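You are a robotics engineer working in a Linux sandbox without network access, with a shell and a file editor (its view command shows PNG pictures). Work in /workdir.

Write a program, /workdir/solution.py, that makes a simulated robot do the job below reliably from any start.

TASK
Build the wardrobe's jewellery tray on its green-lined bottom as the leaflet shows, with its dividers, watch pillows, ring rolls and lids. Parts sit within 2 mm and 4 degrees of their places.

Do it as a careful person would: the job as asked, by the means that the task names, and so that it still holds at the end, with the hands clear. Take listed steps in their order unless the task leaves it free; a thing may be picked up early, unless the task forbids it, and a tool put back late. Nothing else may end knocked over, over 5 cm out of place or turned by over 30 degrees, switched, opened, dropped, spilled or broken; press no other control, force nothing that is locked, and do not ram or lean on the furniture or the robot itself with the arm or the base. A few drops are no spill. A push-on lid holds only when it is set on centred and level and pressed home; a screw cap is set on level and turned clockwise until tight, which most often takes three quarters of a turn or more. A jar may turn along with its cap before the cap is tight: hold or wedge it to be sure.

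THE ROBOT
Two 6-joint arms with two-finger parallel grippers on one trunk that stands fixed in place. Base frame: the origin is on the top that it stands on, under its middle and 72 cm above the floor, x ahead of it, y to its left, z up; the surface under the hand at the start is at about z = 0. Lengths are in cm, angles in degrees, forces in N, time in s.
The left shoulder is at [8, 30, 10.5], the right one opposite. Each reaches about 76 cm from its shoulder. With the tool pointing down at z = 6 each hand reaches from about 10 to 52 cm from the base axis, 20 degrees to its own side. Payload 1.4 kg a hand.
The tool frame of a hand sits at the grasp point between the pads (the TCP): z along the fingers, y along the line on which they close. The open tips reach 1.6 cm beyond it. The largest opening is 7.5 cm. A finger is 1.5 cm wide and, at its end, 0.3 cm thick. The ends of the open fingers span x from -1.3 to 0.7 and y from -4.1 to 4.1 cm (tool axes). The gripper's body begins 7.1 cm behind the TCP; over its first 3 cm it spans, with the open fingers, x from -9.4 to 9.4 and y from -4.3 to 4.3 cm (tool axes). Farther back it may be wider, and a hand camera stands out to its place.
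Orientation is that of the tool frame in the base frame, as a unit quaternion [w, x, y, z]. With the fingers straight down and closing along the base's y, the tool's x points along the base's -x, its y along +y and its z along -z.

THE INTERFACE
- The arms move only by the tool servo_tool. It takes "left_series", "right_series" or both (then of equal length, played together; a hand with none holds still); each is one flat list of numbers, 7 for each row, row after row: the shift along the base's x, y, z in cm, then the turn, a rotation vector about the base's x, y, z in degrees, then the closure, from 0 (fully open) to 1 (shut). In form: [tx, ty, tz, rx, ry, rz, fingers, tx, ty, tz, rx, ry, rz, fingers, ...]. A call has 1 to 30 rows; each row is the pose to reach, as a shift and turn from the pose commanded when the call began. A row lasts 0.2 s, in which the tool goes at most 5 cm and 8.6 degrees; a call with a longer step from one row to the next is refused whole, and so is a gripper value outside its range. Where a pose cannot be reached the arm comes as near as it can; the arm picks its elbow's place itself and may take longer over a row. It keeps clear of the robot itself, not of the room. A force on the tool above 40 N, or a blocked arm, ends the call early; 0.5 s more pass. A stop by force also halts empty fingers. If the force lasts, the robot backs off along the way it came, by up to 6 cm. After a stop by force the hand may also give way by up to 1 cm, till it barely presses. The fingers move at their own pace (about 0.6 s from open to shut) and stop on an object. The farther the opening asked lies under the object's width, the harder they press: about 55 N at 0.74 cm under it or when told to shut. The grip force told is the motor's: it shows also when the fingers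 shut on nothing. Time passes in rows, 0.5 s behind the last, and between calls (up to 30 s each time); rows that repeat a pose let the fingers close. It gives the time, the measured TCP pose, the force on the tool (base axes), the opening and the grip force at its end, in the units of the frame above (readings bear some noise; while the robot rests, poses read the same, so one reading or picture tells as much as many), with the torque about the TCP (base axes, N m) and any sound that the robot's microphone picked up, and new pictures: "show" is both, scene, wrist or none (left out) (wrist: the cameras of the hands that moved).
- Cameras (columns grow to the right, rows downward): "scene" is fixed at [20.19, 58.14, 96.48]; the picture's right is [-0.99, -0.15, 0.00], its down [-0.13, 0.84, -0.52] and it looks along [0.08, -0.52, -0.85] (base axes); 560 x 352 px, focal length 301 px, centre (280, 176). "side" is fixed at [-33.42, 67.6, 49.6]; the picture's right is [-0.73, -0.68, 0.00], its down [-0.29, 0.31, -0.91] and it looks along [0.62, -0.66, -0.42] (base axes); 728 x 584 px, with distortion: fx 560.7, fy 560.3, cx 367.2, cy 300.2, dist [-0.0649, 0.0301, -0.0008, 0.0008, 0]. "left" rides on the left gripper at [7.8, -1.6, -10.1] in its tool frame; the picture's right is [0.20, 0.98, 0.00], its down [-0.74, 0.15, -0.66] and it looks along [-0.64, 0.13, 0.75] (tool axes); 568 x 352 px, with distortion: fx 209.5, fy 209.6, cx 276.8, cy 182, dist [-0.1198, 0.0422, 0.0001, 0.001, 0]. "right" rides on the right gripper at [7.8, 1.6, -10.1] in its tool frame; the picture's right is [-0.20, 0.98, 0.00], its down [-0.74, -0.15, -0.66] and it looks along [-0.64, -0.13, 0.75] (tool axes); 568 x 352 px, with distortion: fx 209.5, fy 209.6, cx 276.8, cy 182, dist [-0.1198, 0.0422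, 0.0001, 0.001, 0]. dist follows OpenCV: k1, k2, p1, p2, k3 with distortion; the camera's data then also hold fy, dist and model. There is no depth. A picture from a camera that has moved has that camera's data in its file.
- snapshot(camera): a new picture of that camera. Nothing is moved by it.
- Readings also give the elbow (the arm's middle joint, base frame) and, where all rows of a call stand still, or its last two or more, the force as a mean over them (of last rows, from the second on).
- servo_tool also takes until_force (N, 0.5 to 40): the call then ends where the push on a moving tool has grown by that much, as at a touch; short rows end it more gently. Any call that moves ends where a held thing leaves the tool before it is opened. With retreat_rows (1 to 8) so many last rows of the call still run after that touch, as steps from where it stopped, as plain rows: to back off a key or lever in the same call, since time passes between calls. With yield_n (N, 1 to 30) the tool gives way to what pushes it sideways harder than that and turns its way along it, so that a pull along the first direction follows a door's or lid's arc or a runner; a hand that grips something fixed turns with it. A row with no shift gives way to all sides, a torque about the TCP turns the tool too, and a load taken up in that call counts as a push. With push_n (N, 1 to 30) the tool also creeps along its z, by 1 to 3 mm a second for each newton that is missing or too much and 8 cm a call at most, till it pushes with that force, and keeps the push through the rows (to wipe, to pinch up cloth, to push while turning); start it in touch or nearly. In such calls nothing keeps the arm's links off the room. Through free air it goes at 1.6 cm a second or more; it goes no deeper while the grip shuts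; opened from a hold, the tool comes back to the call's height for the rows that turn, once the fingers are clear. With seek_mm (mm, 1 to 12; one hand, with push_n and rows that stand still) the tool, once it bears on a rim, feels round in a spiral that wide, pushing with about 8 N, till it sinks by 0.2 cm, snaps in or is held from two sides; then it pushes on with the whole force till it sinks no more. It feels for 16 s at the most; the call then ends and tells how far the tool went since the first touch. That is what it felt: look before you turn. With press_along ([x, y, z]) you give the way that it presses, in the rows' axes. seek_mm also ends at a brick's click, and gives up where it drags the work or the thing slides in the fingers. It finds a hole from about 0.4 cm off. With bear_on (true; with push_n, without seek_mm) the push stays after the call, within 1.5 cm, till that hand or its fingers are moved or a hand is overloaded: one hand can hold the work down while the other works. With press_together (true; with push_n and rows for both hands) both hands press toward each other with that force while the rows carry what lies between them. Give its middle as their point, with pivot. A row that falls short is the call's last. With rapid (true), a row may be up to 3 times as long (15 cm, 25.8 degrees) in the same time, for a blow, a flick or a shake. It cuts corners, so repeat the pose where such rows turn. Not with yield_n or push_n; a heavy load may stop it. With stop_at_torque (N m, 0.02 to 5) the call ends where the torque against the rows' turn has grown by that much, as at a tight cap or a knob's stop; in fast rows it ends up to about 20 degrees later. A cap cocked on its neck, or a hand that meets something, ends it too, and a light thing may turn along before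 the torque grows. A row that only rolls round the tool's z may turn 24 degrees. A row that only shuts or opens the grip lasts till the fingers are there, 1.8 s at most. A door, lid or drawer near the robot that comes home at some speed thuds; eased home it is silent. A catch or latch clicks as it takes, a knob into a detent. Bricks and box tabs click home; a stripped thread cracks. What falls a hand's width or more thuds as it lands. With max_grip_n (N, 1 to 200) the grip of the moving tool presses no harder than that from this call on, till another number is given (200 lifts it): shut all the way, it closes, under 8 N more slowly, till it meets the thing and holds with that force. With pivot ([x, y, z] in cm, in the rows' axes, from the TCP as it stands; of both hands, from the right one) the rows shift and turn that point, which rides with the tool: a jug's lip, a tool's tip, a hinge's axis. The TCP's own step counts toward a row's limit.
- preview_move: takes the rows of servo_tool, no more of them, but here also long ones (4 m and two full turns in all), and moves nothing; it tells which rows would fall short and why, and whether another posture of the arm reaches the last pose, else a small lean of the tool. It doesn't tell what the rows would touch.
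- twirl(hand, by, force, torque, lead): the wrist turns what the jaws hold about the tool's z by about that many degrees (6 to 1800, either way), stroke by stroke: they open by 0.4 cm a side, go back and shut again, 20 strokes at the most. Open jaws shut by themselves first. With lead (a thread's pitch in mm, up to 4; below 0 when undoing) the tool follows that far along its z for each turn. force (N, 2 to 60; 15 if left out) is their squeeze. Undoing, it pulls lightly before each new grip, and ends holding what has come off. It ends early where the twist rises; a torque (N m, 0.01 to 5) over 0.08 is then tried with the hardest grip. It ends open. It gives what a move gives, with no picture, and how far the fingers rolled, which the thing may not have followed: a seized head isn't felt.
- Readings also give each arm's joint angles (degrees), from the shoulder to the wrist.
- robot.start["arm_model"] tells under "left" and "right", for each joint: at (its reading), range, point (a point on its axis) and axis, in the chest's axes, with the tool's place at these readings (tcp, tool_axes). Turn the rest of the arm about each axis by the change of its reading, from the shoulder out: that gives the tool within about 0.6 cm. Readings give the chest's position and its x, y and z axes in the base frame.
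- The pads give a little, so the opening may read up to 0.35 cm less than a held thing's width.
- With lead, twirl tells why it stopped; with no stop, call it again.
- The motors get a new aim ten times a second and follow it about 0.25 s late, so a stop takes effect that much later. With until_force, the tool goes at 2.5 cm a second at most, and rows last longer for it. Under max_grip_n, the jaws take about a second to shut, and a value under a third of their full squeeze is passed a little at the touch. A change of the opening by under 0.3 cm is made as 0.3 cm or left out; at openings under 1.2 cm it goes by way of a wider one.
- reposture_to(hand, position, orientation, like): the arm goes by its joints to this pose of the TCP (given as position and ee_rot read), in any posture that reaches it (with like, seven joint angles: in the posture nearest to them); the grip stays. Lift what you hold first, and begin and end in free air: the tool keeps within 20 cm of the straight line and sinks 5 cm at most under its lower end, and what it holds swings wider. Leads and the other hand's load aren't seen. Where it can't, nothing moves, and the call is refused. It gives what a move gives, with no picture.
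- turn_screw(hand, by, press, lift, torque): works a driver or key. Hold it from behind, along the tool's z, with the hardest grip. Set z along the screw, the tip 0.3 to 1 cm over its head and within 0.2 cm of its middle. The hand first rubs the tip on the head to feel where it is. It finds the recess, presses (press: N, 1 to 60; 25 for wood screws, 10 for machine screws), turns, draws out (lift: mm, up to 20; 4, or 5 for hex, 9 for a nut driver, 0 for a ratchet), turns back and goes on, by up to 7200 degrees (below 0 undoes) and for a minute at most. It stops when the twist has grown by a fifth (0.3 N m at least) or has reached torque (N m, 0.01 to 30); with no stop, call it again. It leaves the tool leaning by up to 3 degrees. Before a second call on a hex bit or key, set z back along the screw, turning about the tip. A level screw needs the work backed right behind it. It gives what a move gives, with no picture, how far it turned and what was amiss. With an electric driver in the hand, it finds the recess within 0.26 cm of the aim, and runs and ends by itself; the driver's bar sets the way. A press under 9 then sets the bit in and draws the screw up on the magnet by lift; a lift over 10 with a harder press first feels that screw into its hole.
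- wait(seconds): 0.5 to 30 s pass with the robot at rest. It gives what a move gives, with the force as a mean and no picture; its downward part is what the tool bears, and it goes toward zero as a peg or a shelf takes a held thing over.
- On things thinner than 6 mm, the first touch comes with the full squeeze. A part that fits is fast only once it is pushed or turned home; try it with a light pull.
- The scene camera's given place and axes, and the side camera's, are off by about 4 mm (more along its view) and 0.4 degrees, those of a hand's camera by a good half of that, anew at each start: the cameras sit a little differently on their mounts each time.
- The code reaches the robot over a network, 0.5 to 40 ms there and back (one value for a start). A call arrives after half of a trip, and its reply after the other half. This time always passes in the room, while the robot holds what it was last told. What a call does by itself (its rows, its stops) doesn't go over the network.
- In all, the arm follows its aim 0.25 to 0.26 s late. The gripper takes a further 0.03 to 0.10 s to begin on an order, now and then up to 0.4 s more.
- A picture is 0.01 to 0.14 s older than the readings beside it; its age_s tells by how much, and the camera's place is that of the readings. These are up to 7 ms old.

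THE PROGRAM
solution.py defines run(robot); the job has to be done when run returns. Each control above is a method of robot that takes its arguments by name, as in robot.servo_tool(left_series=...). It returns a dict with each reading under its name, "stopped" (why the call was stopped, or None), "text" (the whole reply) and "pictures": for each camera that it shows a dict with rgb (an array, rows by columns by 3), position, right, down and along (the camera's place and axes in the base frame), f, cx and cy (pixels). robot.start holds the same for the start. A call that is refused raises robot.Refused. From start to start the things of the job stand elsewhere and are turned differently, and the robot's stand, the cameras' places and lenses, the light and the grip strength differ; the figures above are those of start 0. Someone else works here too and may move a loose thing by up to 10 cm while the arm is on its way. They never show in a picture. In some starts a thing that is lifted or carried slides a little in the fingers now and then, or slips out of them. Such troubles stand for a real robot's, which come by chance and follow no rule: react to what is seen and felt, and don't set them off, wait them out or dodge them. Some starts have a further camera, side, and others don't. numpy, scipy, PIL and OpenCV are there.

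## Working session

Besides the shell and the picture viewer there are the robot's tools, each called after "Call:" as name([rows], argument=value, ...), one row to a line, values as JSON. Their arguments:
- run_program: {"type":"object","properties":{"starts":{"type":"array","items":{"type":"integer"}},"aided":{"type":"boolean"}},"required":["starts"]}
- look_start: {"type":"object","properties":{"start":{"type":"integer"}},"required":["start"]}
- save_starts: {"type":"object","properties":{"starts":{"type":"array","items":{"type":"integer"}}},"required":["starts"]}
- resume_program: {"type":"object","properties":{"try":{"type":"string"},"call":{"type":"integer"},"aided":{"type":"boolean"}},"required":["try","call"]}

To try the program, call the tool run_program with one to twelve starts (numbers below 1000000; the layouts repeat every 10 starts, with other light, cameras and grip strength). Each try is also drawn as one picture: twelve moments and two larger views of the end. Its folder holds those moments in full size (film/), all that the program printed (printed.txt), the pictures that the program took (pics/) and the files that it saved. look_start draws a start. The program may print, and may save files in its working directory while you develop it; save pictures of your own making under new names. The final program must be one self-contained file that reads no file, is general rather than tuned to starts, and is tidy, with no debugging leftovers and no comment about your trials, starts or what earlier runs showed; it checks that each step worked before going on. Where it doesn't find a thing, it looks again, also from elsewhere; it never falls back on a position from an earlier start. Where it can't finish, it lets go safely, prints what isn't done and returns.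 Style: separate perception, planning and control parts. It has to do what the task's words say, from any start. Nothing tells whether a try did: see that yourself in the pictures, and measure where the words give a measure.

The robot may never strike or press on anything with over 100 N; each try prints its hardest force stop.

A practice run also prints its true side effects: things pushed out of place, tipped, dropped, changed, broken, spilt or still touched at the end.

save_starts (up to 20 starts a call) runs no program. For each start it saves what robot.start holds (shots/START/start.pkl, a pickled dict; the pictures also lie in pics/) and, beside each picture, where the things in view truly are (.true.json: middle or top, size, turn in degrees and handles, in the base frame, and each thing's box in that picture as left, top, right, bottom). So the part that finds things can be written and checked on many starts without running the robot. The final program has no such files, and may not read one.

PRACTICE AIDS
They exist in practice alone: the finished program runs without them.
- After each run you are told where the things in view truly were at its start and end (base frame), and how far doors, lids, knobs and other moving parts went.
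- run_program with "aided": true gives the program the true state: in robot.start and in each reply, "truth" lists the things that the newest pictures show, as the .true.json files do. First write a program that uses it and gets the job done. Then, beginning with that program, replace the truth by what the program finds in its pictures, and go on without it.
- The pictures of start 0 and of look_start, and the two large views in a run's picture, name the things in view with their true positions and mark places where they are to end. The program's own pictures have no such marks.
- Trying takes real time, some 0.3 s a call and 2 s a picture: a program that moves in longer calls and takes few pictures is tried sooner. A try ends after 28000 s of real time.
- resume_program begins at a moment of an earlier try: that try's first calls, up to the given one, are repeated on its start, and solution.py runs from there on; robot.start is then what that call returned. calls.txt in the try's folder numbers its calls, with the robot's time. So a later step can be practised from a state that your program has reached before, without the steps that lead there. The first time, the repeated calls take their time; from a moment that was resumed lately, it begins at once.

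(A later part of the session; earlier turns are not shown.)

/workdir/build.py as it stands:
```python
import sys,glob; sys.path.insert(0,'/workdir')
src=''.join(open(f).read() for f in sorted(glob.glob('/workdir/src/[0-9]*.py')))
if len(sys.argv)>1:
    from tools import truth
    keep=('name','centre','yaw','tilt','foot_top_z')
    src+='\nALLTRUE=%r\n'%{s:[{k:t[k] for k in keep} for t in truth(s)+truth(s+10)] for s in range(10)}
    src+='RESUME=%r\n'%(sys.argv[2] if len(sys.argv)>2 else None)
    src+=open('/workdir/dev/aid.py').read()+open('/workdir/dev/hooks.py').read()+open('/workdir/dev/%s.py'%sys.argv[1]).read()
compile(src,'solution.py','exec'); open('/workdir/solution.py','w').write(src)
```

```bash
cd /workdir && cat src/60_arm.py src/65_fitting.py
```

```text
# ======================================================================================
# Control: one arm
# ======================================================================================

ROW_SHIFT, ROW_TURN = 4.3, 7.5      # the longest step from one row to the next
GRIP_FORCE = {ROLL: 12, PILLOW: 12}

# Shaking the joints by this much from row to row frees them from their friction.
SHAKE = np.array([.6, 1.4, -1.4, .9, .8, .8])


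def row_lengths(poses, start):
    """How far poses are from a start, in longest rows."""
    turns = Rotation.from_matrix(poses[:, :3, :3] @ start[:3, :3].T).magnitude()
    return np.maximum(norm(poses[:, :3, 3] - start[:3, 3], axis=1) / ROW_SHIFT,
                      np.degrees(turns) / ROW_TURN)


def snapshot(robot, tracker, camera):
    return tracker.view(camera, robot.snapshot(camera=camera)['pictures'][camera])


class Arm:
    """Moves a tool to where it truly has to be, grips, and looks through its camera."""

    def __init__(self, robot, planner, side):
        self.robot, self.planner, self.side = robot, planner, side
        self.tracker, self.hand = planner.tracker, planner.tracker.hands[side]
        self.commanded, self.opening = read_pose(robot.start, side), self.hand.opening
        self.grasp, self.taken_from, self.setbacks = None, None, 0

    @property
    def load(self):
        return self.tracker.held_by(self.side)

    def posture(self):
        """The posture last commanded."""
        return self.hand.chain.inverse(self.commanded)

    def aim(self):
        """The true pose that the last command stands for."""
        return self.hand.pose_at(self.posture())

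    def series(self, poses, opening):
        """The rows that lead from the commanded pose through some poses."""
        closure = np.clip(1 - opening / FULL_OPENING, 0, 1)
        rows = [np.r_[difference(T, self.commanded), closure] for T in poses]
        return {self.side + '_series': np.ravel(rows).tolist()}

    def play(self, postures, touching=False, **options):
        """Runs through postures, a row for each or more where it takes that."""
        poses, last = [], self.commanded
        for T in self.hand.chain.forward(np.clip(postures, *(self.hand.chain.limits + (.2, -.2)).T)):
            count = int(row_lengths(T[None], last)[0] - 1e-3) + 1
            poses += list(between(last, T, np.linspace(0, 1, count + 1)[1:]))
            last = T
        while poses:
            turns = [norm(difference(T, self.commanded)[3:]) for T in poses[:30]]
            count = (np.maximum.accumulate(turns) < 120).sum()
            reply = self.robot.servo_tool(**self.series(poses[:count], self.opening), show='none',
                                          **options)
            self.tracker.follow(reply, touching)
            self.commanded, poses = poses[count - 1], poses[count:]
            if reply['stopped'] or 'out of reach' in reply['text']:
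                self.commanded = read_pose(reply, self.side)
                raise Trouble(f'the {self.side} arm was stopped: {reply["stopped"] or "out of reach"}')

    def would_pass(self, postures, opening):
        """Whether the robot says that it would let the arm go to and through some postures."""
        way = self.planner.path(self.side, postures[0])
        way = np.vstack([way[np.linspace(0, len(way) - 1, 20).astype(int)], postures[1:]])
        reply = self.robot.preview_move(**self.series(self.hand.chain.forward(way), opening))
        return 'fall short' not in reply['text']

    def postures_for(self, poses):
        q, margin = self.planner.reach(self.side, np.asarray(poses))
        if margin.min() < -.8:
            raise Trouble(f'the {self.side} arm does not reach')
        return q

    def travel(self, goal):
        """Goes to a posture by a clear way."""
        way = self.planner.path(self.side, goal)
        poses, last, stops = self.hand.chain.forward(way), self.commanded, []
        while not stops or stops[-1] < len(way) - 1:
            first = stops[-1] + 1 if stops else 0
            pace = min(1, .3 + .25 * len(stops), .3 + .06 * (len(way) - first))
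            within = np.cumsum(row_lengths(poses[first:], last) > pace) == 0
            stops.append(first + max(0, within.sum() - 1))
            last = poses[stops[-1]]
        self.play(way[stops])

    def travel_over(self, T, heights):
        """Goes by a clear way to above a pose, by the first of some heights that it reaches."""
        self.travel(self.postures_for(self.planner.highest(self.side, T, heights)))

    def is_parked(self):
        return np.abs(self.hand.joints - self.planner.rest(self.side)).max() < 5

    def park(self):
        if not self.is_parked():
            self.travel(self.planner.rest(self.side))

    def lead(self, poses, touching=True):
        """Leads the tool through poses, a row for each, with the joints shaken loose."""
        q = self.postures_for(poses)
        swings = np.linspace(*(.7, .4) if touching else (1, .25), len(q)) * (-1) ** np.arange(len(q))
        self.play(np.vstack([q + np.outer(swings, SHAKE), q[-1]]), touching)

    def ease_to(self, T, pace=.8, rows_to_settle=1, touching=False):
        """Goes straight to a pose, by so many cm a row."""
        step = difference(T, self.aim())
        count = 1 + int(max(norm(step[:3]), norm(step[3:]) / 4) / pace)
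        shares = np.r_[np.linspace(0, 1, count + 1)[1:], np.ones(rows_to_settle)]
        self.lead(between(self.aim(), T, shares), touching)

    def settle_at(self, T):
        """Comes to rest at a pose in free air; later commands make up for how far it fell short."""
        self.ease_to(T, rows_to_settle=8)
        self.commanded = self.hand.chain.forward(.4 * self.posture() + .6 * self.hand.joints)

    def relax(self):
        """Stops pressing on whatever the hand touches."""
        self.ease_to(self.hand.pose, rows_to_settle=3, touching=True)

    def lift(self, heights=(7, 6, 5, 3.5, 2.2)):
        self.ease_to(self.planner.highest(self.side, self.aim(), heights))

    def withdraw(self, distance):
        """Draws the fingers back along themselves, as far as the arm allows."""
        self.ease_to(self.planner.first_reached(self.side, [
            self.aim() @ shift(z=-share * distance) for share in (1, .8, .6, .4, 0)]))

    def grip(self, opening, **options):
        self.opening = min(opening, FULL_OPENING)
        self.play([self.posture()] * 4, **options)

    def view(self):
        return snapshot(self.robot, self.tracker, self.side)

    def close_on(self, body, grasp):
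        """Grips a part that is between the fingers."""
        soft = body.kind in GRIP_FORCE
        self.grip(0, max_grip_n=GRIP_FORCE.get(body.kind, 200))
        if abs(self.hand.opening - grasp.width + .15) > (.9 if soft else .35):
            raise Trouble(f'the fingers missed the {body.kind}')
        self.grasp, self.taken_from, self.setbacks = grasp, body.pose, 0

    def take_over(self, body):
        """Takes the gripped part as moving with the hand, and as lying square between the pads."""
        on_knob = body.kind == LID and self.grasp.use != PASS
        self.tracker.attach(body, self.hand, [.1, .5, .05, 5, .5, .5 if on_knob else 4])
        between_pads = [(0, 0, 0), (0, 0, 4)] if on_knob else \
            apply(squared(self.grasp).pose, [(0, 0, 2), (-4, 0, -2), (4, 0, -2)])
        self.tracker.constrain(body, self.hand, between_pads, Y, 0,
                               .08 if body.kind in GRIP_FORCE else .015)
        body.place = None

    def is_empty(self):
        return self.hand.opening < self.grasp.width / 2

    def check_hold(self, slip=.07):
        """Looks how the part lies between the fingers now, where it may have slipped so far."""
        body = self.load
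        if self.is_empty():
            raise Trouble(f'the {body.kind} has slipped out')
        support = self.tracker.refit(self.view(), body, (slip, .3, 1))
        if support[body].poor:
            raise Trouble(f'the {body.kind} has shifted in the fingers')
        return support

    def let_go(self, parent, spare):
        """Opens the fingers by so much; the part then stays with another frame, or with none."""
        self.tracker.attach(self.load, parent, [.1, .1, .2, 1, 1, 1])
        self.grip(self.hand.opening + spare)

    def get_clear(self):
        """Gets out of whatever the hand was at, with its part if it still has it."""
        self.grip(self.opening)
        if self.load and self.is_empty():
            self.tracker.lose(self.load)
        if not self.load and self.opening == 0:
            self.grip(self.hand.opening + 1)
        if self.load:
            self.lift()
        elif not self.is_parked():
            self.withdraw(4)


# ======================================================================================
# Control: leading a held part into its seat
# ======================================================================================

# The boards whose grooves take the ends of a board.
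MATES = {SHORT_WALL: LONG_WALL, LONG_DIVIDER: SHORT_WALL, SHORT_DIVIDER: LONG_WALL}


def sway(count, radius):
    """Circles, as complex numbers, of ten rows each; they swell at first and die away at last."""
    rows = np.arange(count)
    return radius * np.interp(rows, (0, 5, count - 8, count - 1), (0, 1, 1, 0)) \
        * np.exp(.2j * np.pi * rows)


class Fitting:
    """What fitting a board and fitting a block have in common."""

    def __init__(self, arm, seat):
        self.arm, self.seat, self.tracker = arm, seat, arm.tracker
        self.body, self.entry = arm.load, ENTRY[arm.load.kind]

    def arrive(self, T):
        """Carries the part over the tray and makes sure that the tray is still there."""
        tray = self.tracker.tray
        self.arm.travel_over(T, (2, 1))
        self.tracker.unsettle(tray, .1)
        support = self.arm.check_hold()
        if pooled([support[body] for body in support if tray in (body, body.parent)]).share < .45:
            self.tracker.unsettle(tray, 1)
            raise Trouble('the tray is not where it was')

    def hover(self, tool, times):
        for _ in range(times):
            self.arm.settle_at(tool())
            self.arm.check_hold(.01)

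    def push(self, poses):
        self.arm.lead(poses)
        self.tracker.unsettle(self.tracker.tray, .04)
        self.arm.check_hold(.03)

    def repeat(self, attempt, times):
        """Makes ever bolder attempts until one works."""
        if not any(attempt(boldness) for boldness in range(times)):
            raise Trouble(f'the {self.body.kind} does not go in')

    def height(self):
        return rise(self.body.kind, self.body.pose, self.tracker.tray.pose @ self.seat)

    def finish(self, home=True):
        """Lets the part go. It is expected to lie in its seat then, or else to stand high in it."""
        arm, tray = self.arm, self.tracker.tray
        arm.relax()
        height = 0 if home else self.height()
        spread = np.array([.06, .06, .04 + height / 2] + [6 / self.body.shape.size[X]] * 3)
        arm.let_go(tray, 1)
        self.tracker.put(self.body, shift(z=height) @ self.seat,
                         spread * (1 + (self.body.kind in CUSHIONS)), tray)
        arm.withdraw(4)


class BoardFitting(Fitting):
    """Starts the end of a board that the camera sees, then the other, and pushes it home. An
    end that meets the rim of its groove or the top of its pin is swayed until it sinks."""

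    def __init__(self, arm, seat):
        super().__init__(arm, seat)
        self.on_pins = self.body.kind == LONG_WALL
        self.near = np.sign(self.body.value[X, X])
        self.half = PINS[-1, X] if self.on_pins else self.body.shape.size[X] / 2
        self.slope, self.short = (.8, 0) if self.on_pins else (1.4, -.15)

    def target(self):
        """The seat in the base frame, moved to where the grooves for it have come to be."""
        seat = self.seat
        mates = [b for b in self.tracker.all(MATES.get(self.body.kind)) if b.place is not None]
        if mates:
            ends = apply(seat, grid((-self.half, self.half), (0,), (self.entry,)))
            mates = [min(mates, key=lambda b: norm(b.place[:3, 3] - end)) for end in ends]
            a, b = (apply(mate.value @ inv(mate.place), end) for mate, end in zip(mates, ends))
            seat = flat(*(a + b)[:2] / 2, seat[Z, 3], np.degrees(np.arctan2(*(b - a)[1::-1])))
        return self.tracker.tray.pose @ seat

    def tool(self, depths, along=0, across=(0, 0)):
        """The tool's pose at which the near and the far end are so deep in, and so far aside."""
        tilt, yaw = (np.degrees(np.arcsin(self.near * (a - b) / 2 / self.half))
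                     for a, b in (depths, across))
        part = shift(self.near * (self.half + along), across[0], self.entry - depths[0]) \
            @ turn(Z, yaw) @ turn(Y, tilt) @ shift(-self.near * self.half)
        return self.target() @ part @ inv(self.body.value)

    def dipped(self, depth, aside=0j):
        """The tool's pose with the near end at a depth, and the far end held higher."""
        return self.tool((depth, depth - self.slope), self.short + self.on_pins * aside.real,
                         (aside.imag, aside.imag))

    def depths(self):
        """How deep the near and the far end are in."""
        ends = grid((self.near * self.half, -self.near * self.half), (0,), (0,))
        return self.entry - apply(inv(self.target()) @ self.body.pose, ends)[:, Z]

    def near_end_is_in(self):
        return self.depths()[0] > (.35 if self.on_pins else .65)

    def start_near_end(self, boldness):
        self.hover(lambda: self.dipped(-.7), 2)
        count = 29 if boldness == 0 else 56
        depths = np.interp(np.linspace(0, 1, count), (0, .1, .8, 1),
                           (-.7, -.2, .7, 1 if self.on_pins else 1.4))
        self.push([self.dipped(*row) for row in zip(depths, sway(count, .1 + .16 * boldness))])
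        return self.near_end_is_in()

    def start_far_end(self, boldness):
        """In grooves the near end is kept against the back of its own, so that the far end clears."""
        if not self.near_end_is_in():
            self.repeat(self.start_near_end, 5)
        depths = np.interp(np.linspace(0, 1, 56), (0, .1, .7, 1),
                           (-.6, -.3, .8, 1.3 if self.on_pins else 1.9))
        aside = sway(56, .22 + .2 * boldness)
        along = np.interp(depths, (-.6, -.3, .6, 1), (self.short, *[.3 + .1 * boldness] * 2, 0)) \
            + np.interp(depths, (.6, 1), (0, .7)) * aside.real
        self.push([self.tool((max(d, .8 if self.on_pins else 1), d), a * (not self.on_pins), (0, s))
                   for d, a, s in zip(depths, along, aside.imag)])
        if not self.on_pins and np.subtract(*self.depths()) > .35:
            self.note_far_end_on_rim()
        return self.depths().min() > (.4 if self.on_pins else 1.2)

    def note_far_end_on_rim(self):
        """A far end that lags lies on the rim, and has swung the board in the pads, which the
        camera hardly shows."""
        self.tracker.unsettle(self.body, 1, slide=.05)
        self.tracker.constrain(self.body, self.tracker.tray, [(-self.near * self.half, 0, 0)], Z,
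                               WALL_TOP, .15)

    def push_home(self, boldness):
        """The board is home at its full depth, or near that once it goes no deeper."""
        before, beyond = self.depths().min(), self.entry + .8 + .5 * boldness
        depths = np.r_[np.linspace(before - .2, beyond, 12 + int(3 * self.entry)), [beyond] * 4]
        self.push([self.tool((d, d), s.real, (s.imag, s.imag))
                   for d, s in zip(depths, sway(len(depths), .08 + .15 * boldness))])
        after = self.depths().min()
        return after > self.entry - (.45 if boldness and after < before + .08 else .15)

    def run(self):
        """Tells whether the board went home. One that sticks is let go, since drawing it back
        would lift the boards that it is wedged in."""
        self.arrive(self.dipped(-1.3))
        self.repeat(self.start_far_end, 4)
        home = False
        try:
            home = any(self.push_home(boldness) for boldness in range(3))
        finally:
            self.finish(home)
        return home


class BlockFitting(Fitting):
    """Lowers a cushion or a lid into its cell."""

    def tool(self, height, x=0, y=0):
        return self.tracker.tray.pose @ self.seat @ shift(x, y, height) @ inv(self.body.value)

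    def lower_cushion(self, boldness):
        """A cushion goes down until the fingers reach the dividers, and slides the rest."""
        release = RELEASE[self.body.kind]
        heights = np.interp(np.arange(29), (0, 25), (self.entry + .5, release - .9 - .4 * boldness))
        self.push([self.tool(h, s.real, s.imag) for h, s in zip(heights, sway(29, .1 + .17 * boldness))])
        return self.height() < release + .5 + .15 * boldness

    def lower_lid(self, boldness):
        """A lid passes the wall's top with room, then goes down along the wall."""
        to_wall = np.sign(self.seat[:2, 3] @ self.seat[:2, Y])
        heights = np.interp(np.linspace(0, 1, 56), (0, .15, .3, .85, 1), (self.entry + .5, 1.1, .85, -.2, -.6))
        across = to_wall * np.interp(heights, (.9, 1.1), (.2 + .1 * boldness, -.25))
        along = sway(56, .15 + .17 * boldness).real
        self.push([self.tool(*row) for row in zip(heights, along, across)])
        return self.height() < .35

    def lower(self, boldness):
        self.hover(lambda: self.tool(self.entry + .5), 2)
        return self.lower_lid(boldness) if self.body.kind == LID else self.lower_cushion(boldness)

    def run(self):
        """Tells whether the part went home."""
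        self.arrive(self.tool(self.entry + 1.3))
        self.repeat(self.lower, 4)
        self.finish()
        return self.body.kind == LID


def press_home(arm, body, seat, grasp):
    """Presses on a part in its seat with the shut fingers, which are set as for a grasp. Tells
    whether they find its top where it belongs."""
    tracker, tool, soft = arm.tracker, seat @ grasp.pose, body.kind in CUSHIONS
    tool[Z, 3] += seat[Z, 3] + body.shape.size[Z] - apply(tool, finger_points(0))[:, Z].min()
    above = shift(z=2.8 if soft else 1.5 + rise(body.kind, body.value, seat)) @ tool

    def height():
        tracker.refit(arm.view(), tracker.tray, (.03, .3))
        return (inv(tracker.tray.pose) @ arm.hand.pose - tool)[Z, 3]

    arm.opening = 0
    arm.travel_over(tracker.tray.pose @ above, (2, 1))
    for _ in range(2 - soft):
        height()
        arm.settle_at(tracker.tray.pose @ above)
    height()
    tracker.put(body, seat, [.03] * 3 + [.3] * 3, tracker.tray)
    for beyond in (1.2, 2.2, 3.2):
        arm.ease_to(tracker.tray.pose @ shift(z=-beyond) @ tool, .3, 4, touching=True)
        if (found := height()) < (.35 if soft else .2):
            break
    arm.ease_to(tracker.tray.pose @ shift(z=3) @ tool)
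    return -.7 < found < (.7 if soft else .35)
```

```bash
cd /workdir && python build.py run_full /workdir/runs/023_start71/cp/0296.pkl && ls runs/023_start71/cp/0296.pkl runs/023_start73/cp/0319.pkl && cat dev/run_full.py dev/hooks.py | head -220
```

```text
runs/023_start71/cp/0296.pkl
runs/023_start73/cp/0319.pkl
VERBOSE=True; MOST_TROUBLES=6; MOST_STEPS=70
def run(robot):
    DEV.robot=robot=Spy(robot)
    try:
        if RESUME: b=restore(RESUME); b.troubles=0
        else: b=Builder(robot); b.scout.survey()
        b.build(); b.clear_away()
        undone=[k for k,_ in b.jobs()]; print('undone',undone,'troubles',b.troubles); note('UNDONE',*undone)
    except Exception: note('CRASH',traceback.format_exc()[-1200:]); print('CRASH')
    note('END %.0fs'%(time.time()-DEV.t0))

# ---- development hooks
import pickle, time, os, sys, traceback
np.set_printoptions(linewidth=200,precision=2,suppress=True)
DEV=SimpleNamespace(calls=0,t=0,log=open('log.txt','w',buffering=1),views=0,t0=time.time(),truth=None,rec=[],last=None,builder=None)
def note(*a):
    print('[%d|%d|%.0f]'%(DEV.calls,DEV.views,DEV.t),*[(' '.join('%.2f'%v for v in x.ravel()) if isinstance(x,np.ndarray) else '%.2f'%x if isinstance(x,float) else x) for x in a],file=DEV.log)
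class Spy:
    def __init__(s,r): s.r=r; s.start=r.start; s.Refused=r.Refused
    def __getattr__(s,n):
        f=getattr(s.r,n)
        def g(**k):
            DEV.calls+=1; rep=f(**k); DEV.t=rep.get('t',DEV.t)
            if 't' in rep and 'left_position' in rep: DEV.last=rep
            if rep.get('truth'): DEV.truth=rep['truth']
            if rep.get('stopped') or any(w in rep['text'] for w in ('out of reach','thud','sound','heard')): note('REPLY',rep.get('stopped'),'|',*[l[:160] for l in rep['text'].split('\n') if any(w in l for w in ('out of reach','thud','sound','heard'))])
            return rep
        return g
def wrap(cls,name,before=None,after=None):
    f=getattr(cls,name)
    def g(s,*a,**k):
        if before: before(s,*a,**k)
        r=f(s,*a,**k)
        if after: after(s,r,*a,**k)
        return r
    setattr(cls,name,g)
def truth_error(b):
    c=[(norm(np.array(t['centre'])-b.middle),t) for t in DEV.truth or [] if NAMES.get(t['name'])==b.kind]
    if not c: return '-'
    d,t=min(c,key=lambda x:x[0]); return 'T(%.1f %.1f %.1f tilt %s)'%(*(np.array(t['centre'])-b.middle),t['tilt'])
def viewed(tr,view,camera,picture):
    DEV.views+=1; view.number=DEV.views; view.raw=camera,picture,view.stance
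wrap(Tracker,'view',after=viewed)
def save_view(view):
    os.makedirs('v',exist_ok=True); im=np.ascontiguousarray(draw(view,1.5)[...,::-1])
    cv2.putText(im,'%d c%d %s'%(view.number,DEV.calls,view.camera),(30,20),0,.6,(0,255,255),2); cv2.imwrite('v/%03d.jpg'%view.number,im,[1,80])
def observed(tr,sup,view):
    DEV.rec.append(sup); save_view(view)
wrap(Tracker,'observe',after=observed)
def refitting(tr,view,body,amounts): DEV.rec=[]; DEV.was=body.value
def refitted(tr,sup,view,body,amounts):
    d=difference(body.value,DEV.was)
    note('  view',view.camera,short(body.kind),'H' if body.is_held else '',*['%d/%.2f,%d/%.2f'%s[body] for s in DEV.rec],'moved %.2f %.1f'%(norm(d[:3]),norm(d[3:])),truth_error(body),'|',*['%s%.1f'%(short(b.kind),s.share) for b,s in sup.items() if s.expected>12 and b is not body and s.share<.6])
wrap(Tracker,'refit',refitting,refitted)
class P(pickle.Pickler):
    def persistent_id(s,o):
        if isinstance(o,Spy): return 'robot'
        if isinstance(o,Shape): return next((k for k,v in SHAPES.items() if v is o),None)
        if isinstance(o,type) and globals().get(o.__name__) is o and o.__module__==Tracker.__module__: return 'class:'+o.__name__
class U(pickle.Unpickler):
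    def persistent_load(s,k): return DEV.robot if k=='robot' else globals()[k[6:]] if k.startswith('class:') else SHAPES[k]
def dump(name,thing):
    os.makedirs('cp',exist_ok=True)
    with open('cp/%s.pkl'%name,'wb') as f: P(f).dump(thing)
def checkpoint(b):
    dump('%04d'%DEV.calls,(b,DEV.calls,DEV.views)); note('CHECKPOINT %.0fs'%(time.time()-DEV.t0))
def restore(path):
    b,DEV.calls,DEV.views=U(open(path,'rb')).load(); return b
def show_truth(b):
    tray=b.tracker.tray
    for t in DEV.truth or []:
        c=np.array(t['centre']); k=NAMES.get(t['name'])
        if k in KIT and norm(c-tray.middle)<16: note('   true',k,apply(inv(tray.pose),c),'yaw %.1f'%((t['yaw']-heading(tray.pose)+45)%90-45),'tilt',t['tilt'])
def stock(tr): return ['%s%s(%.0f,%.0f,%.1f)%s'%('' if b.known else 'LOST:',short(b.kind),*b.middle,'' if is_upright(b.pose) else '~') for b in tr.stock if b.place is None]
wrap(Builder,'step',checkpoint)
wrap(Builder,'recover',lambda s:(checkpoint(s),note('RECOVER')),lambda s,r:note('FOUND',*stock(s.tracker)))
wrap(Scout,'survey',after=lambda s,r:note('FOUND',*stock(s.tracker)))
wrap(Builder,'take',lambda s,side,body,g:note('TAKE',body.kind,side,body.middle,g.use,'tilt %d'%np.degrees(np.arccos(-(body.pose@g.pose)[2,2])),'at',g.pose[:3,3]))
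wrap(Builder,'stand',lambda s,arm,spot:note('STAND',spot[:3,3],heading(spot)))
wrap(Builder,'hand_over',lambda s,arm,offer,g:note('PASS',offer[:3,3],g.use))
wrap(Builder,'pull_tray',lambda s:note('PULL',s.tracker.tray.middle),lambda s,r:note('PULLED',s.tracker.tray.middle,heading(s.tracker.tray.pose)))
wrap(Arm,'close_on',after=lambda s,r,b,g:note('  gripped',s.hand.opening))
for _n in ('start_near_end','start_far_end','push_home'): wrap(BoardFitting,_n,after=lambda s,r,k,_n=_n:note(' ',_n,k,s.depths(),'ok' if r else 'AGAIN'))
wrap(BlockFitting,'lower',after=lambda s,r,k:note('  lower',k,s.height(),'ok' if r else 'AGAIN'))
wrap(Fitting,'finish',lambda s,*a:note('  RELEASE',s.body.kind,difference(inv(s.tracker.tray.pose)@s.body.pose,s.seat)))
def placed(s,r,arm,seat):
    note('PLACED',*['%s %.2f %s;'%(short(b.kind),norm(difference(b.value,b.place if b.place is not None else seat)[:3]),seat_error(b)) for b in s.tracker.bodies if b.parent is s.tracker.tray][-14:])
def seat_error(b):
    """true error of the part nearest to b, in the true tray frame"""
    tr=[t for t in DEV.truth or [] if NAMES.get(t['name'])==BOTTOM]; c=[(norm(np.array(t['centre'])-b.middle),i,t) for i,t in enumerate(DEV.truth or []) if NAMES.get(t['name'])==b.kind]
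    if not tr or not c: return '?'
    t=min(c)[2]; T=flat(*tr[0]['centre'][:2],tr[0]['centre'][2]-.9,tr[0]['yaw']); p=apply(inv(T),t['centre'])
    e=min((p-apply(P,b.shape.middle) for P in PLACES[b.kind]),key=norm)
    return 'ok' if norm(e)<.22 and t['tilt']<3 else 'E(%.1f %.1f %.1f tilt %s)'%(*e,t['tilt'])
wrap(Builder,'inspect',after=lambda s,r,arm,body:placed(s,r,arm,body.value))
wrap(Builder,'press',lambda s,b:note('PRESS',b.kind),lambda s,r,b:placed(s,r,None,b.value) if b.kind in CUSHIONS else 0)
wrap(Arm,'ease_to',after=lambda s,r,T,*a,**k:note('  press',(inv(s.tracker.tray.pose)@s.hand.pose)[2,3]-FINGERTIP) if s.opening==0 and not s.load and k.get('touching') else 0)
wrap(Trouble,'__init__',lambda s,*a:note('TROUBLE',*a))
def guarded(cls,name):
    f=getattr(cls,name)
    def g(s,*a):
        try: return f(s,*a)
        except Trouble: raise
        except Exception: note('CRASH',traceback.format_exc()[-1200:]); raise
    setattr(cls,name,g)
guarded(Builder,'step'); guarded(Builder,'recover')
wrap(Finder,'sift',lambda s,views,least:dump('search%04d_%d'%(DEV.calls,len(views)),(s,[v.raw for v in views],DEV.truth)) if not os.path.exists('cp/search%04d_%d.pkl'%(DEV.calls,len(views))) else 0,lambda s,r,views,least:note('  sift',len(views),*['%s%s%.2f/%d'%('' if b.known else 'LOST:',short(b.kind),b.support.share,b.support.expected) for b in s.tracker.stock if hasattr(b,'support') and (not b.known or b.support.share<.7 and b.support.expected>5)]))
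def led(s,r,poses,touching=True):
    if VERBOSE: note('    lead',len(poses),'T' if touching else '','dq',s.hand.joints-s.posture(),'q',*s.hand.joints.round().astype(int),'F',*np.round(DEV.last[s.side+'_wrist_force']).astype(int),'w',s.hand.opening)
wrap(Arm,'lead',after=led)
wrap(BoardFitting,'note_far_end_on_rim',lambda s:note('  RIM',s.depths()))
wrap(Arm,'would_pass',after=lambda s,r,*a:note('  PREVIEW',r))
```

Call:
resume_program(try="023_start71", call=296, aided=true)

```text
start 71: the program ran to its end; ended at 1230 s after 236 calls; force stops 0; side effects: none; picture: runs/026_start71/film.png
truly, at the start (base frame, cm): lined tray bottom middle [32.5, -9.0, 1.2], turned -176.0 degrees; long tray wall middle [24.7, 20.0, 3.2], turned -97.0 degrees; short tray wall middle [30.7, -38.5, 3.2], turned 177.0 degrees; long divider middle [33.6, 18.9, 2.7], turned -97.0 degrees; short divider middle [30.3, -47.5, 2.7], turned -3.0 degrees; watch pillow middle [59.2, 19.2, 1.9], turned 81.0 degrees; ring roll middle [12.1, -47.8, 1.6], turned -161.0 degrees; cell lid middle [45.0, -41.1, 1.3], turned -83.0 degrees; long tray wall middle [12.0, 5.3, 2.3], turned 72.0 degrees; short tray wall middle [30.5, -43.0, 3.2], turned -3.0 degrees; long divider middle [38.1, 18.3, 2.7], turned -97.0 degrees; short divider middle [30.1, -52.0, 2.7], turned -3.0 degrees; watch pillow middle [57.3, 7.8, 1.9], turned -148.0 degrees; ring roll middle [13.1, -59.1, 1.6], turned -105.0 degrees; cell lid middle [25.4, -68.8, 1.3], turned 177.0 degrees; long board holder middle [31.4, 19.1, 1.1], turned -97.0 degrees
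truly, at the end (base frame, cm): lined tray bottom middle [32.5, -9.0, 1.2], turned -176.0 degrees; long tray wall middle [31.9, -0.1, 3.5], turned -176.0 degrees; short tray wall middle [20.1, -9.9, 3.5], turned -86.0 degrees; long divider middle [32.3, -6.1, 3.0], turned 4.0 degrees; short divider middle [28.3, -9.3, 3.0], turned 94.0 degrees; watch pillow middle [40.8, -8.4, 3.1], turned 4.0 degrees; ring roll middle [32.4, -7.8, 2.8], turned -175.0 degrees; cell lid middle [32.1, -3.2, 5.5], turned 4.0 degrees; long tray wall middle [33.1, -17.9, 3.5], turned 4.0 degrees; short tray wall middle [44.9, -8.1, 3.5], turned 94.0 degrees; long divider middle [32.7, -11.9, 3.0], turned 4.0 degrees; short divider middle [36.7, -8.7, 3.0], turned 94.0 degrees; watch pillow middle [24.4, -9.6, 3.1], turned -176.0 degrees; ring roll middle [32.6, -10.3, 2.8], turned 4.0 degrees; cell lid middle [32.9, -14.8, 5.5], turned 4.0 degrees; short board holder middle [30.4, -45.2, 1.1], turned -93.0 degrees
Trouble: the right arm was stopped: stopped in row 10 (right hand): the held thing left the tool; the commanded pose is now the measured one.
undone [] troubles 1
```

```bash
cd /workdir && cat dev/lg.sh dev/sum.sh; grep -v "lead\|  view" runs/026_start71/log.txt | cut -c1-220 | head -70
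```

```text
#!/bin/bash
# lg.sh run from to : log lines between two call numbers, without lead lines
awk -F'[][|]' -v a=$2 -v b=$3 '$2>=a && $2<=b' /workdir/runs/$1*/log.txt | grep -vE "${4:-lead|CHECKPOINT}" | sed 's/^\[\([0-9]*\)|\([0-9]*\)|[0-9]*\] */\1|\2 /; s/ tilt / t/; s/ view left / L /; s/ view right / R /' | cut -c1-${5:-200}
#!/bin/bash
# sum.sh batch : one summary per run
for d in /workdir/runs/$1*; do echo "== $(basename $d) $(grep -E 'UNDONE|END' $d/log.txt | tr '\n' ' ' | cut -c1-160)"; grep -E "TROUBLE|CRASH|PULL |PASS|RIM|AGAIN|REPLY" $d/log.txt | sed 's/^\[\([0-9]*\)|\([0-9]*\)|[0-9]*\] */\1|\2 /' | cut -c1-110 | head -${2:-14} | tr '\n' ';'; echo; grep PLACED $d/log.txt | tail -1 | grep -oE "[a-z]+ [0-9.]+ E\([^)]*\)" | tr '\n' ' '; done
[296|121|0] CHECKPOINT 850s
[296|121|0] RECOVER
[311|126|760]   sift 5 rro0.56/81
[311|126|760] FOUND rro(16,-41,1.6) wpi(58,7,1.9) wpi(60,19,1.9) lli(25,-69,1.4) lli(45,-41,1.3) bbo(33,-9,1.2) lho(32,19,1.1) sho(30,-45,1.2) lle(64,-51,11.8)
[311|126|760] CHECKPOINT 875s
[313|126|766]   PREVIEW True
[313|126|766] TAKE ring roll right 15.53 -40.90 1.62 stand tilt 10 at 2.00 -0.00 3.05
[320|129|781]   gripped 2.48
[322|130|784] CHECKPOINT 896s
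[322|130|784] STAND 12.70 -52.47 0.00 1.87
[330|133|797] CHECKPOINT 912s
[330|133|797] TAKE ring roll right 12.75 -52.49 1.62 fit tilt 0 at 0.00 0.00 3.05
[339|137|813]   gripped 2.44
[341|138|815] CHECKPOINT 928s
[349|142|835]   lower 0 3.23 AGAIN
[355|145|850]   lower 1 2.03 ok
[355|145|850]   RELEASE ring roll 0.00 -0.04 1.98 0.38 -0.69 0.26
[358|145|856] CHECKPOINT 1005s
[358|145|856] PRESS ring roll
[363|147|866]   press 3.97
[365|148|869] PLACED lwa 0.05 ok; lwa 0.01 ok; swa 0.05 ok; swa 0.05 ok; ldi 0.05 ok; ldi 0.07 ok; sdi 0.09 ok; sdi 0.05 ok; rro 0.00 ok; rro 0.01 ok;
[365|148|869] CHECKPOINT 1022s
[365|148|869] TAKE watch pillow left 57.63 7.43 1.89 fit tilt 30 at 0.00 0.00 3.40
[378|153|898]   gripped 4.95
[380|154|901] CHECKPOINT 1048s
[388|158|919]   lower 0 2.05 ok
[388|158|919]   RELEASE watch pillow 0.03 -0.07 2.00 -0.73 -0.22 -0.22
[391|158|925] CHECKPOINT 1086s
[391|158|925] PRESS watch pillow
[396|160|936]   press 4.53
[398|161|938] PLACED lwa 0.06 ok; lwa 0.02 ok; swa 0.05 ok; swa 0.05 ok; ldi 0.04 ok; ldi 0.06 ok; sdi 0.11 ok; sdi 0.05 ok; rro 0.02 ok; rro 0.02 ok; wpi 0.02 ok;
[398|161|938] CHECKPOINT 1104s
[398|161|938] TAKE watch pillow left 59.56 18.91 1.86 stand tilt 16 at 0.00 0.43 3.34
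[409|166|960]   gripped 5.38
[411|167|962] CHECKPOINT 1128s
[411|167|962] STAND 17.43 4.71 0.00 33.97
[419|170|979] CHECKPOINT 1149s
[419|170|979] TAKE watch pillow right 17.44 4.58 1.89 fit tilt 10 at 0.00 0.00 3.40
[432|175|1012]   gripped 4.95
[434|176|1015] CHECKPOINT 1181s
[442|180|1033]   lower 0 3.86 AGAIN
[448|183|1047]   lower 1 1.84 ok
[448|183|1047]   RELEASE watch pillow 0.10 0.01 1.77 0.38 -0.85 0.00
[451|183|1053] CHECKPOINT 1254s
[451|183|1053] PRESS watch pillow
[456|185|1062]   press 4.70
[458|186|1065] PLACED lwa 0.05 ok; lwa 0.03 ok; swa 0.03 ok; swa 0.04 ok; ldi 0.05 ok; ldi 0.07 ok; sdi 0.06 ok; sdi 0.08 ok; rro 0.02 ok; rro 0.01 ok; wpi 0.04 ok; wpi 0.02 ok;
[458|186|1065] CHECKPOINT 1271s
[458|186|1065] TAKE lid right 45.21 -41.46 1.34 fit tilt 0 at 0.00 0.00 2.75
[465|189|1079]   gripped 1.16
[466|189|1082] REPLY stopped in row 10 (right hand): the held thing left the tool; the commanded pose is now the measured one |
[466|189|1082] TROUBLE the right arm was stopped: stopped in row 10 (right hand): the held thing left the tool; the commanded pose is now the measured one
[466|189|1082] CHECKPOINT 1286s
[466|189|1082] RECOVER
[479|194|1102]   sift 5 ldi0.70/11 LOST:lli0.95/79
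[479|194|1102]   sift 5
[479|194|1102] FOUND lli(25,-69,1.4) lli(45,-41,1.3) bbo(33,-9,1.2) lho(32,19,1.2) sho(31,-46,1.1) lle(64,-51,11.8)
[479|194|1102] CHECKPOINT 1308s
[479|194|1102] TAKE lid right 25.44 -69.22 1.39 fit tilt 0 at 0.00 0.00 2.75
[486|197|1120]   gripped 1.16
[488|198|1122] CHECKPOINT 1324s
[498|202|1150]   lower 0 0.04 ok
[498|202|1150]   RELEASE lid 0.02 -0.05 0.01 0.21 -0.23 0.40
[504|203|1163] PLACED lwa 0.05 ok; lwa 0.02 ok; swa 0.05 ok; swa 0.02 ok; ldi 0.04 ok; ldi 0.07 ok; sdi 0.05 ok; sdi 0.07 ok; rro 0.03 ok; rro 0.01 ok; wpi 0.08 ok; wpi 0.04 ok; lli 0.00 ok;
[504|203|1163] CHECKPOINT 1384s
[504|203|1163] TAKE lid right 45.45 -41.15 1.36 fit tilt 0 at 0.00 0.00 2.75
[511|206|1178]   gripped 1.16
[513|207|1180] CHECKPOINT 1399s
[522|211|1207]   lower 0 0.16 ok
[522|211|1207]   RELEASE lid -0.11 0.04 0.16 0.05 -0.02 -0.16
```

```bash
cd /workdir && python build.py run_few /workdir/runs/023_start73/cp/0319.pkl
```

```text
(no output)
```

Call:
resume_program(try="023_start73", call=319, aided=true)

```text
start 73: the program ran to its end; ended at 937 s after 72 calls; force stops 0; side effects: none; picture: runs/027_start73/film.png
truly, at the start (base frame, cm): lined tray bottom middle [28.9, -22.8, 1.2], turned -91.0 degrees; long tray wall middle [55.6, 9.7, 2.3], turned -87.0 degrees; short tray wall middle [22.4, -45.0, 3.2], turned -171.0 degrees; long divider middle [19.7, 9.1, 2.7], turned -102.0 degrees; short divider middle [23.8, -53.9, 2.7], turned 9.0 degrees; watch pillow middle [41.3, 14.2, 1.9], turned 116.0 degrees; ring roll middle [3.1, -48.2, 1.6], turned -49.0 degrees; cell lid middle [47.7, -25.2, 1.3], turned 75.0 degrees; long tray wall middle [15.3, 10.1, 3.2], turned 78.0 degrees; short tray wall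 middle [23.1, -49.5, 3.2], turned 9.0 degrees; long divider middle [24.1, 8.2, 2.7], turned -102.0 degrees; short divider middle [24.5, -58.3, 2.7], turned 9.0 degrees; watch pillow middle [4.6, -10.7, 1.9], turned 170.0 degrees; ring roll middle [24.2, -71.1, 1.6], turned -33.0 degrees; cell lid middle [37.6, -45.4, 1.3], turned -86.0 degrees; short board holder middle [23.5, -51.7, 1.1], turned -81.0 degrees
truly, at the end (base frame, cm): lined tray bottom middle [28.9, -22.8, 1.2], turned -91.0 degrees; long tray wall middle [20.0, -22.6, 3.5], turned -91.0 degrees; short tray wall middle [29.0, -10.4, 3.5], turned 179.0 degrees; long divider middle [31.7, -22.8, 3.0], turned -91.0 degrees; short divider middle [28.8, -27.0, 3.0], turned -1.0 degrees; watch pillow middle [41.3, 14.2, 1.9], turned 116.0 degrees; ring roll middle [27.5, -22.8, 2.8], turned -91.0 degrees; cell lid middle [47.7, -25.2, 1.3], turned 75.0 degrees; long tray wall middle [37.8, -22.9, 3.5], turned 89.0 degrees; short tray wall middle [28.6, -35.2, 3.5], turned -1.0 degrees; long divider middle [25.9, -22.7, 3.0], turned -91.0 degrees; short divider middle [28.9, -18.6, 3.0], turned -1.0 degrees; watch pillow middle [4.6, -10.7, 1.9], turned 170.0 degrees; ring roll middle [30.2, -22.8, 2.8], turned 89.0 degrees; cell lid middle [37.6, -45.4, 1.3], turned -86.0 degrees; short board holder middle [23.4, -51.5, 1.1], turned -81.0 degrees
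undone ['watch pillow', 'watch pillow', 'lid', 'lid'] troubles 0
```

```bash
cd /workdir && dev/lg.sh 023_start72 292 335 CHECKPOINT 170; echo; dev/lg.sh 023_start72 372 402 CHECKPOINT 170
```

```text
294|118 R rro  61/0.98,4/0.98 moved 0.05 0.1 T(0.0 -0.3 -0.1 t0) |
295|118 lead 13  dq -0.32 0.34 -0.37 0.41 0.07 -0.11 q 21 -20 137 74 121 107 F -1 -2 0 w 4.51
296|119 R rro  42/0.98,3/0.99 moved 0.03 0.1 T(0.0 -0.3 -0.2 t0) |
297|119 lead 12  dq 0.08 0.35 -0.46 0.46 0.03 0.35 q 17 -20 142 67 121 102 F 0 -2 0 w 4.51
298|120 R rro  47/0.98,3/0.99 moved 0.02 0.1 T(0.0 -0.3 -0.2 t0) | sho0.6
299|120 gripped 2.44
300|120 lead 10  dq -0.20 0.23 0.76 -0.78 0.06 -0.32 q 17 -23 129 83 121 101 F 0 1 -2 w 2.44
301|121 R rro H 34/0.98,7/0.98 moved 0.02 0.2 T(-0.1 -0.3 -0.1 t0) |
303|122 R rro H 37/0.89,6/0.81 moved 0.02 0.3 T(-0.2 -0.3 -0.0 t1) | rro0.2
304|122 lead 12  dq 0.14 0.02 0.03 -0.18 0.06 -0.01 q -54 39 62 54 108 28 F -1 -2 0 w 2.44
305|123 R rro H 26/0.64,6/0.35 25/0.67,6/0.37 25/0.67,6/0.37 moved 0.00 0.1 T(-0.2 -0.2 -0.1 t1) | rro0.1 bbo0.5
306|123 lead 9  dq 0.06 -0.13 0.19 -0.02 0.05 0.01 q -54 39 62 54 108 28 F -2 -3 -2 w 2.44
307|124 R rro H 24/0.66,7/0.35 24/0.67,7/0.32 24/0.69,6/0.37 moved 0.00 0.1 T(-0.2 -0.3 -0.1 t0) | rro0.1 bbo0.5
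308|124 lead 29 T dq 0.08 -1.28 -1.25 1.07 0.43 -0.31 q -54 38 67 49 109 28 F 0 -2 5 w 2.44
309|125 R rro H 30/0.65,4/0.25 31/0.62,5/0.26 31/0.62,5/0.29 moved 0.00 0.1 T(-0.2 -0.3 -0.0 t2) | rro0.1
309|125 lower 0 3.17 AGAIN
310|125 lead 12  dq -0.01 0.07 0.15 0.11 -0.04 -0.26 q -54 40 63 54 109 28 F -1 -2 -2 w 2.44
311|126 R rro H 23/0.77,7/0.49 moved 0.01 0.1 T(-0.2 -0.3 -0.1 t0) | ldi0.6 rro0.1 wpi0.5 wpi0.6 lho0.4
312|126 lead 9  dq -0.01 0.06 0.31 -0.19 0.02 0.17 q -54 40 63 54 109 28 F -2 -3 -2 w 2.44
313|127 R rro H 19/0.72,7/0.40 moved 0.00 0.1 T(-0.2 -0.2 -0.0 t0) | rro0.1 bbo0.5
314|127 lead 29 T dq -0.01 -1.67 -1.42 1.58 0.23 -0.10 q -54 38 68 49 109 28 F 0 -1 6 w 2.44
315|128 R rro H 24/0.73,3/0.32 moved 0.00 0.0 T(-0.1 -0.3 -0.1 t2) | rro0.1
315|128 lower 1 3.14 AGAIN
316|128 lead 12  dq -0.01 0.01 -0.10 -0.07 0.09 -0.15 q -54 40 62 54 109 28 F -1 0 0 w 2.44
317|129 R rro H 21/0.69,7/0.38 21/0.69,7/0.37 21/0.69,7/0.37 moved 0.01 0.0 T(-0.2 -0.3 -0.1 t1) | rro0.1 bbo0.5
318|129 lead 9  dq -0.03 0.15 -0.12 0.08 0.00 0.02 q -54 40 62 54 109 28 F 0 -1 0 w 2.44
319|130 R rro H 22/0.68,7/0.40 22/0.68,7/0.39 22/0.68,7/0.40 moved 0.00 0.0 T(-0.1 -0.3 -0.1 t1) | rro0.1 bbo0.6
320|130 lead 29 T dq 0.10 -2.38 -0.93 1.11 0.38 -0.19 q -53 38 69 48 109 28 F -2 -4 4 w 2.44
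321|131 R rro H 25/0.68,3/0.32 28/0.72,4/0.67 moved 0.01 0.0 T(-0.2 -0.2 -0.1 t2) | rro0.0
321|131 lower 2 3.21 AGAIN
322|131 lead 13  dq 0.04 -0.03 0.05 -0.16 -0.08 -0.04 q -53 40 62 54 109 28 F -2 -2 -1 w 2.44
323|132 R rro H 22/0.69,6/0.37 23/0.68,6/0.37 21/0.69,6/0.37 moved 0.00 0.0 T(-0.1 -0.3 -0.1 t0) | rro0.0 bbo0.5
324|132 lead 9  dq -0.02 0.08 -0.12 0.17 -0.14 0.04 q -53 40 62 54 109 28 F -1 -2 -1 w 2.44
325|133 R rro H 22/0.64,7/0.38 22/0.64,7/0.38 22/0.65,7/0.39 moved 0.00 0.0 T(-0.1 -0.2 -0.1 t0) | rro0.0 bbo0.6 lho0.6
326|133 lead 29 T dq 0.17 -2.64 -1.16 1.58 0.50 -0.07 q -53 38 69 47 110 28 F -2 -4 5 w 2.44
327|134 R rro H 26/0.72,3/0.76 moved 0.00 0.0 T(-0.1 -0.3 -0.1 t3) | rro0.1
327|134 lower 3 3.13 ok
327|134 RELEASE ring roll 0.15 -0.12 2.96 -0.87 -2.20 -0.24
328|134 lead 7 T dq 0.01 -0.12 0.01 -0.04 0.10 0.00 q -53 37 69 47 110 28 F 2 2 0 w 2.44
330|134 lead 7  dq -0.23 0.66 0.16 -0.69 -0.52 -0.34 q -52 33 69 52 110 29 F -2 -1 -2 w 3.45
330|134 PRESS ring roll
332|135 R bbo  85/0.75,0/0.00 moved 0.01 0.1 T(-0.1 -0.3 -0.0 t0) | ldi0.5 rro0.1 rro0.1
333|135 lead 11  dq -0.01 -0.14 -0.33 0.18 -0.10 0.01 q -54 40 61 55 108 28 F 1 1 2 w 0.00
334|136 R bbo  69/0.72,0/0.00 moved 0.02 0.1 T(-0.1 -0.3 -0.0 t0) | ldi0.4 rro0.1 rro0.0
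335|136 lead 18 T dq 0.08 -3.12 -1.09 1.24 0.42 -0.19 q -54 37 69 48 108 28 F -2 -3 7 w 0.00
335|136 press 6.15

374|151 L wpi  75/0.96,31/0.95 moved 0.09 0.1 T(-0.1 -0.2 0.0 t0) | bbo0.3
375|151 lead 11  dq -0.09 -0.04 -0.07 0.11 -0.25 -0.15 q -1 54 42 69 87 -111 F -8 0 -2 w 7.04
376|152 L wpi  79/0.94,32/0.92 moved 0.02 0.1 T(-0.1 -0.2 0.0 t0) | bbo0.4
377|152 lead 12  dq -0.08 -0.12 0.49 -0.50 0.11 0.30 q -1 56 45 64 87 -111 F 4 1 1 w 7.04
378|153 L wpi  82/0.94,34/0.92 moved 0.01 0.1 T(-0.1 -0.2 0.0 t0) | bbo0.5
379|153 lead 9  dq -0.05 0.30 -0.46 0.53 -0.11 -0.06 q -1 56 44 65 87 -111 F -6 0 -2 w 7.04
380|154 L wpi  82/0.92,33/0.89 moved 0.01 0.1 T(-0.1 -0.2 0.0 t0) | bbo0.5
381|154 gripped 5.28
382|154 lead 4  dq 0.03 0.05 -1.28 0.69 -0.00 -0.05 q -1 57 36 71 87 -111 F 5 0 2 w 5.28
383|155 L wpi H 47/0.30,31/0.42 48/0.28,31/0.43 48/0.42,31/0.45 moved 0.01 0.0 T(-0.5 -0.2 -0.2 t0) | bbo0.5
383|155 TROUBLE the watch pillow has shifted in the fingers
383|155 RECOVER
387|155 lead 2  dq 0.05 0.20 -0.10 -0.10 0.20 0.02 q -1 58 37 70 87 -111 F 6 0 1 w 5.28
397|160 sift 5 rro0.54/7
397|160 FOUND wpi(18,52,23.0) lli(56,22,1.4) lli(57,10,1.4) bbo(32,14,1.3) lho(34,50,1.2) sho(27,-14,1.2) lle(64,-22,11.8)
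397|160 STAND 17.59 59.21 0.00 -166.37
399|161 L wpi H 48/0.27,31/0.35 52/0.56,31/0.57 64/0.43,32/0.53 moved 0.73 2.9 T(-0.2 -0.5 0.7 t15) |
400|161 lead 13  dq 0.19 -0.10 0.03 -0.03 -0.02 0.17 q -59 13 108 57 96 -50 F 0 1 -1 w 5.28
401|162 L wpi H 51/0.58,29/0.65 51/0.59,29/0.65 51/0.59,30/0.67 moved 0.04 0.5 T(-0.2 -0.6 0.5 t12) |
402|162 lead 9 T dq 0.07 -0.12 -0.45 0.41 -0.02 0.11 q -58 14 109 55 97 -50 F 0 1 1 w 5.28
```

```bash
cd /workdir && grep -h -B0 "  lower" runs/02[3-7]*/log.txt | awk '{print $3,$4,$5}' | tr '\n' ';'; echo; dev/lg.sh 023_start76 270 320 "CHECKPOINT" 170
```

```text
0 1.70 ok;  ;0 2.04 ok;  ;0 1.45 ok;  ;0 1.62 ok;  ;0 -0.16 ok;  ;0 -0.04 ok;  ;0 2.03 ok;  ;0 1.87 ok;  ;0 3.17 AGAIN;  ;1 3.14 AGAIN;  ;2 3.21 AGAIN;  ;3 3.13 ok;  ;0 1.59 ok;  ;0 2.19 ok;  ;0 -0.06 ok;  ;0 -0.06 ok;  ;0 2.07 ok;  ;0 2.22 ok;  ;0 1.98 ok;  ;0 1.54 ok;  ;0 1.74 ok;  ;0 0.08 ok;  ;0 0.10 ok;  ;0 2.09 ok;  ;0 2.04 ok;  ;0 1.39 ok;  ;0 1.86 ok;  ;0 -0.13 ok;  ;0 -0.15 ok;  ;0 2.19 ok;  ;0 2.38 ok;  ;0 1.70 ok;  ;0 1.95 ok;  ;0 0.15 ok;  ;0 0.14 ok;  ;0 3.23 AGAIN;  ;1 2.03 ok;  ;0 2.05 ok;  ;0 3.86 AGAIN;  ;1 1.84 ok;  ;0 0.04 ok;  ;0 0.16 ok;  ;0 2.19 ok;
270|106 gripped 0.51
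271|106 lead 6  dq -0.09 -0.29 1.13 -0.71 -0.11 -0.02 q 73 45 53 81 87 -93 F -2 4 -2 w 0.51
272|107 L sdi H 34/0.91,6/0.88 moved 0.07 0.1 T(-0.7 0.3 -0.1 t0) |
275|108 L sdi H 61/0.93,5/0.93 moved 0.08 0.1 T(-0.6 0.2 0.1 t4) |
276|108 lead 12  dq 0.16 -0.04 -0.29 0.42 0.20 0.13 q 22 7 101 67 90 18 F -2 1 -1 w 0.51
277|109 L sdi H 63/0.87,6/0.96 moved 0.02 0.0 T(-0.7 0.2 0.1 t5) | wpi0.6
278|109 lead 9  dq 0.13 0.43 -0.35 0.10 0.09 0.11 q 22 7 101 67 90 18 F 0 -1 -1 w 0.51
279|110 L sdi H 62/0.92,4/0.95 moved 0.02 0.0 T(-0.7 0.3 0.1 t5) | bbo0.6
280|110 lead 29 T dq 0.04 -0.26 -0.34 0.27 0.03 0.13 q 22 7 105 62 90 18 F 2 0 1 w 0.51
281|111 L sdi H 58/0.93,5/0.94 moved 0.01 0.0 T(-0.6 0.3 0.1 t5) | bbo0.4
281|111 start_near_end 0 1.20 -0.30 ok
283|111 lead 56 T dq -0.01 -0.30 -0.47 0.61 -0.01 -0.09 q 21 12 103 65 88 17 F 3 0 1 w 0.51
284|112 L sdi H 55/0.95,3/0.97 moved 0.01 0.0 T(-0.7 0.3 0.1 t1) | bbo0.5
284|112 start_far_end 0 1.58 1.52 ok
285|112 lead 29 T dq -0.08 -0.68 -0.83 1.23 -0.19 -0.12 q 21 14 108 58 88 17 F 4 -2 5 w 0.51
286|113 L sdi H 35/0.83,0/0.00 moved 0.01 0.0 T(-0.6 0.2 0.2 t0) | bbo0.4
286|113 push_home 0 4.67 4.61 ok
286|113 RELEASE short divider -0.02 0.05 -0.14 0.21 -0.15 -0.01
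287|113 lead 4 T dq -0.01 0.02 -0.03 0.14 -0.04 -0.10 q 21 14 108 58 88 17 F -3 1 -1 w 0.51
289|113 lead 7  dq -0.08 0.51 0.53 -0.18 -0.05 -0.30 q 20 12 102 67 88 17 F 0 0 -2 w 1.52
291|114 L sdi  140/0.70,1/0.56 102/0.65,2/0.87 100/0.66,1/0.87 moved 0.03 0.2 T(-0.7 0.3 -0.0 t0) | ldi0.4
291|114 TROUBLE a long divider does not sit in its place
291|114 RECOVER
293|114 lead 3  dq 0.05 -0.19 0.22 -0.09 0.17 0.31 q -22 23 80 85 54 44 F -4 -2 -2 w 1.52
303|119 sift 5
303|119 FOUND sdi(34,18,3.1) rro(41,-24,1.6) rro(8,14,1.6) wpi(50,42,1.9) wpi(52,55,1.9) lli(45,2,1.4) lli(37,-9,1.4) bbo(34,22,1.3) lho(16,54,1.2) sho(21,-7,1.1) lle(64,
303|119 TAKE ring roll left 8.22 14.12 1.64 fit t10 at 0.00 0.00 3.05
306|120 L rro  50/0.99,13/0.99 moved 0.09 0.1 T(-0.6 0.2 -0.0 t0) |
307|120 lead 15  dq -0.20 -0.18 -0.26 0.32 -0.03 -0.02 q 87 -26 138 63 78 -67 F 0 0 0 w 4.52
308|121 L rro  68/0.99,13/0.98 moved 0.05 0.1 T(-0.6 0.2 -0.0 t0) |
309|121 lead 12  dq -0.05 -0.03 0.03 0.02 -0.06 -0.20 q 88 -24 143 55 78 -65 F 0 0 0 w 4.52
310|122 L rro  70/0.98,10/0.96 moved 0.02 0.1 T(-0.6 0.2 -0.0 t0) |
311|122 gripped 2.46
312|122 lead 10  dq 0.19 0.15 0.76 -0.42 0.24 0.18 q 88 -26 129 72 79 -65 F 0 0 -2 w 2.46
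313|123 L rro H 33/0.99,10/0.99 moved 0.06 0.4 T(-0.7 0.2 -0.1 t1) |
315|124 L rro H 27/0.81,8/0.95 moved 0.01 0.1 T(-0.6 0.2 -0.1 t0) |
316|124 lead 12  dq -0.02 0.15 0.09 0.01 -0.11 -0.15 q 19 0 113 63 79 -74 F -1 0 0 w 2.46
317|125 L rro H 26/0.85,10/0.99 moved 0.01 0.1 T(-0.6 0.2 -0.1 t0) |
318|125 lead 9  dq 0.07 0.07 0.05 -0.07 0.13 -0.09 q 19 0 113 63 79 -74 F 1 1 0 w 2.46
319|126 L rro H 27/0.85,10/0.99 moved 0.00 0.1 T(-0.6 0.1 -0.1 t0) |
320|126 lead 29 T dq -0.24 -0.90 -1.11 1.42 -0.06 -0.01 q 19 0 117 58 79 -74 F 0 -1 6 w 2.46
```

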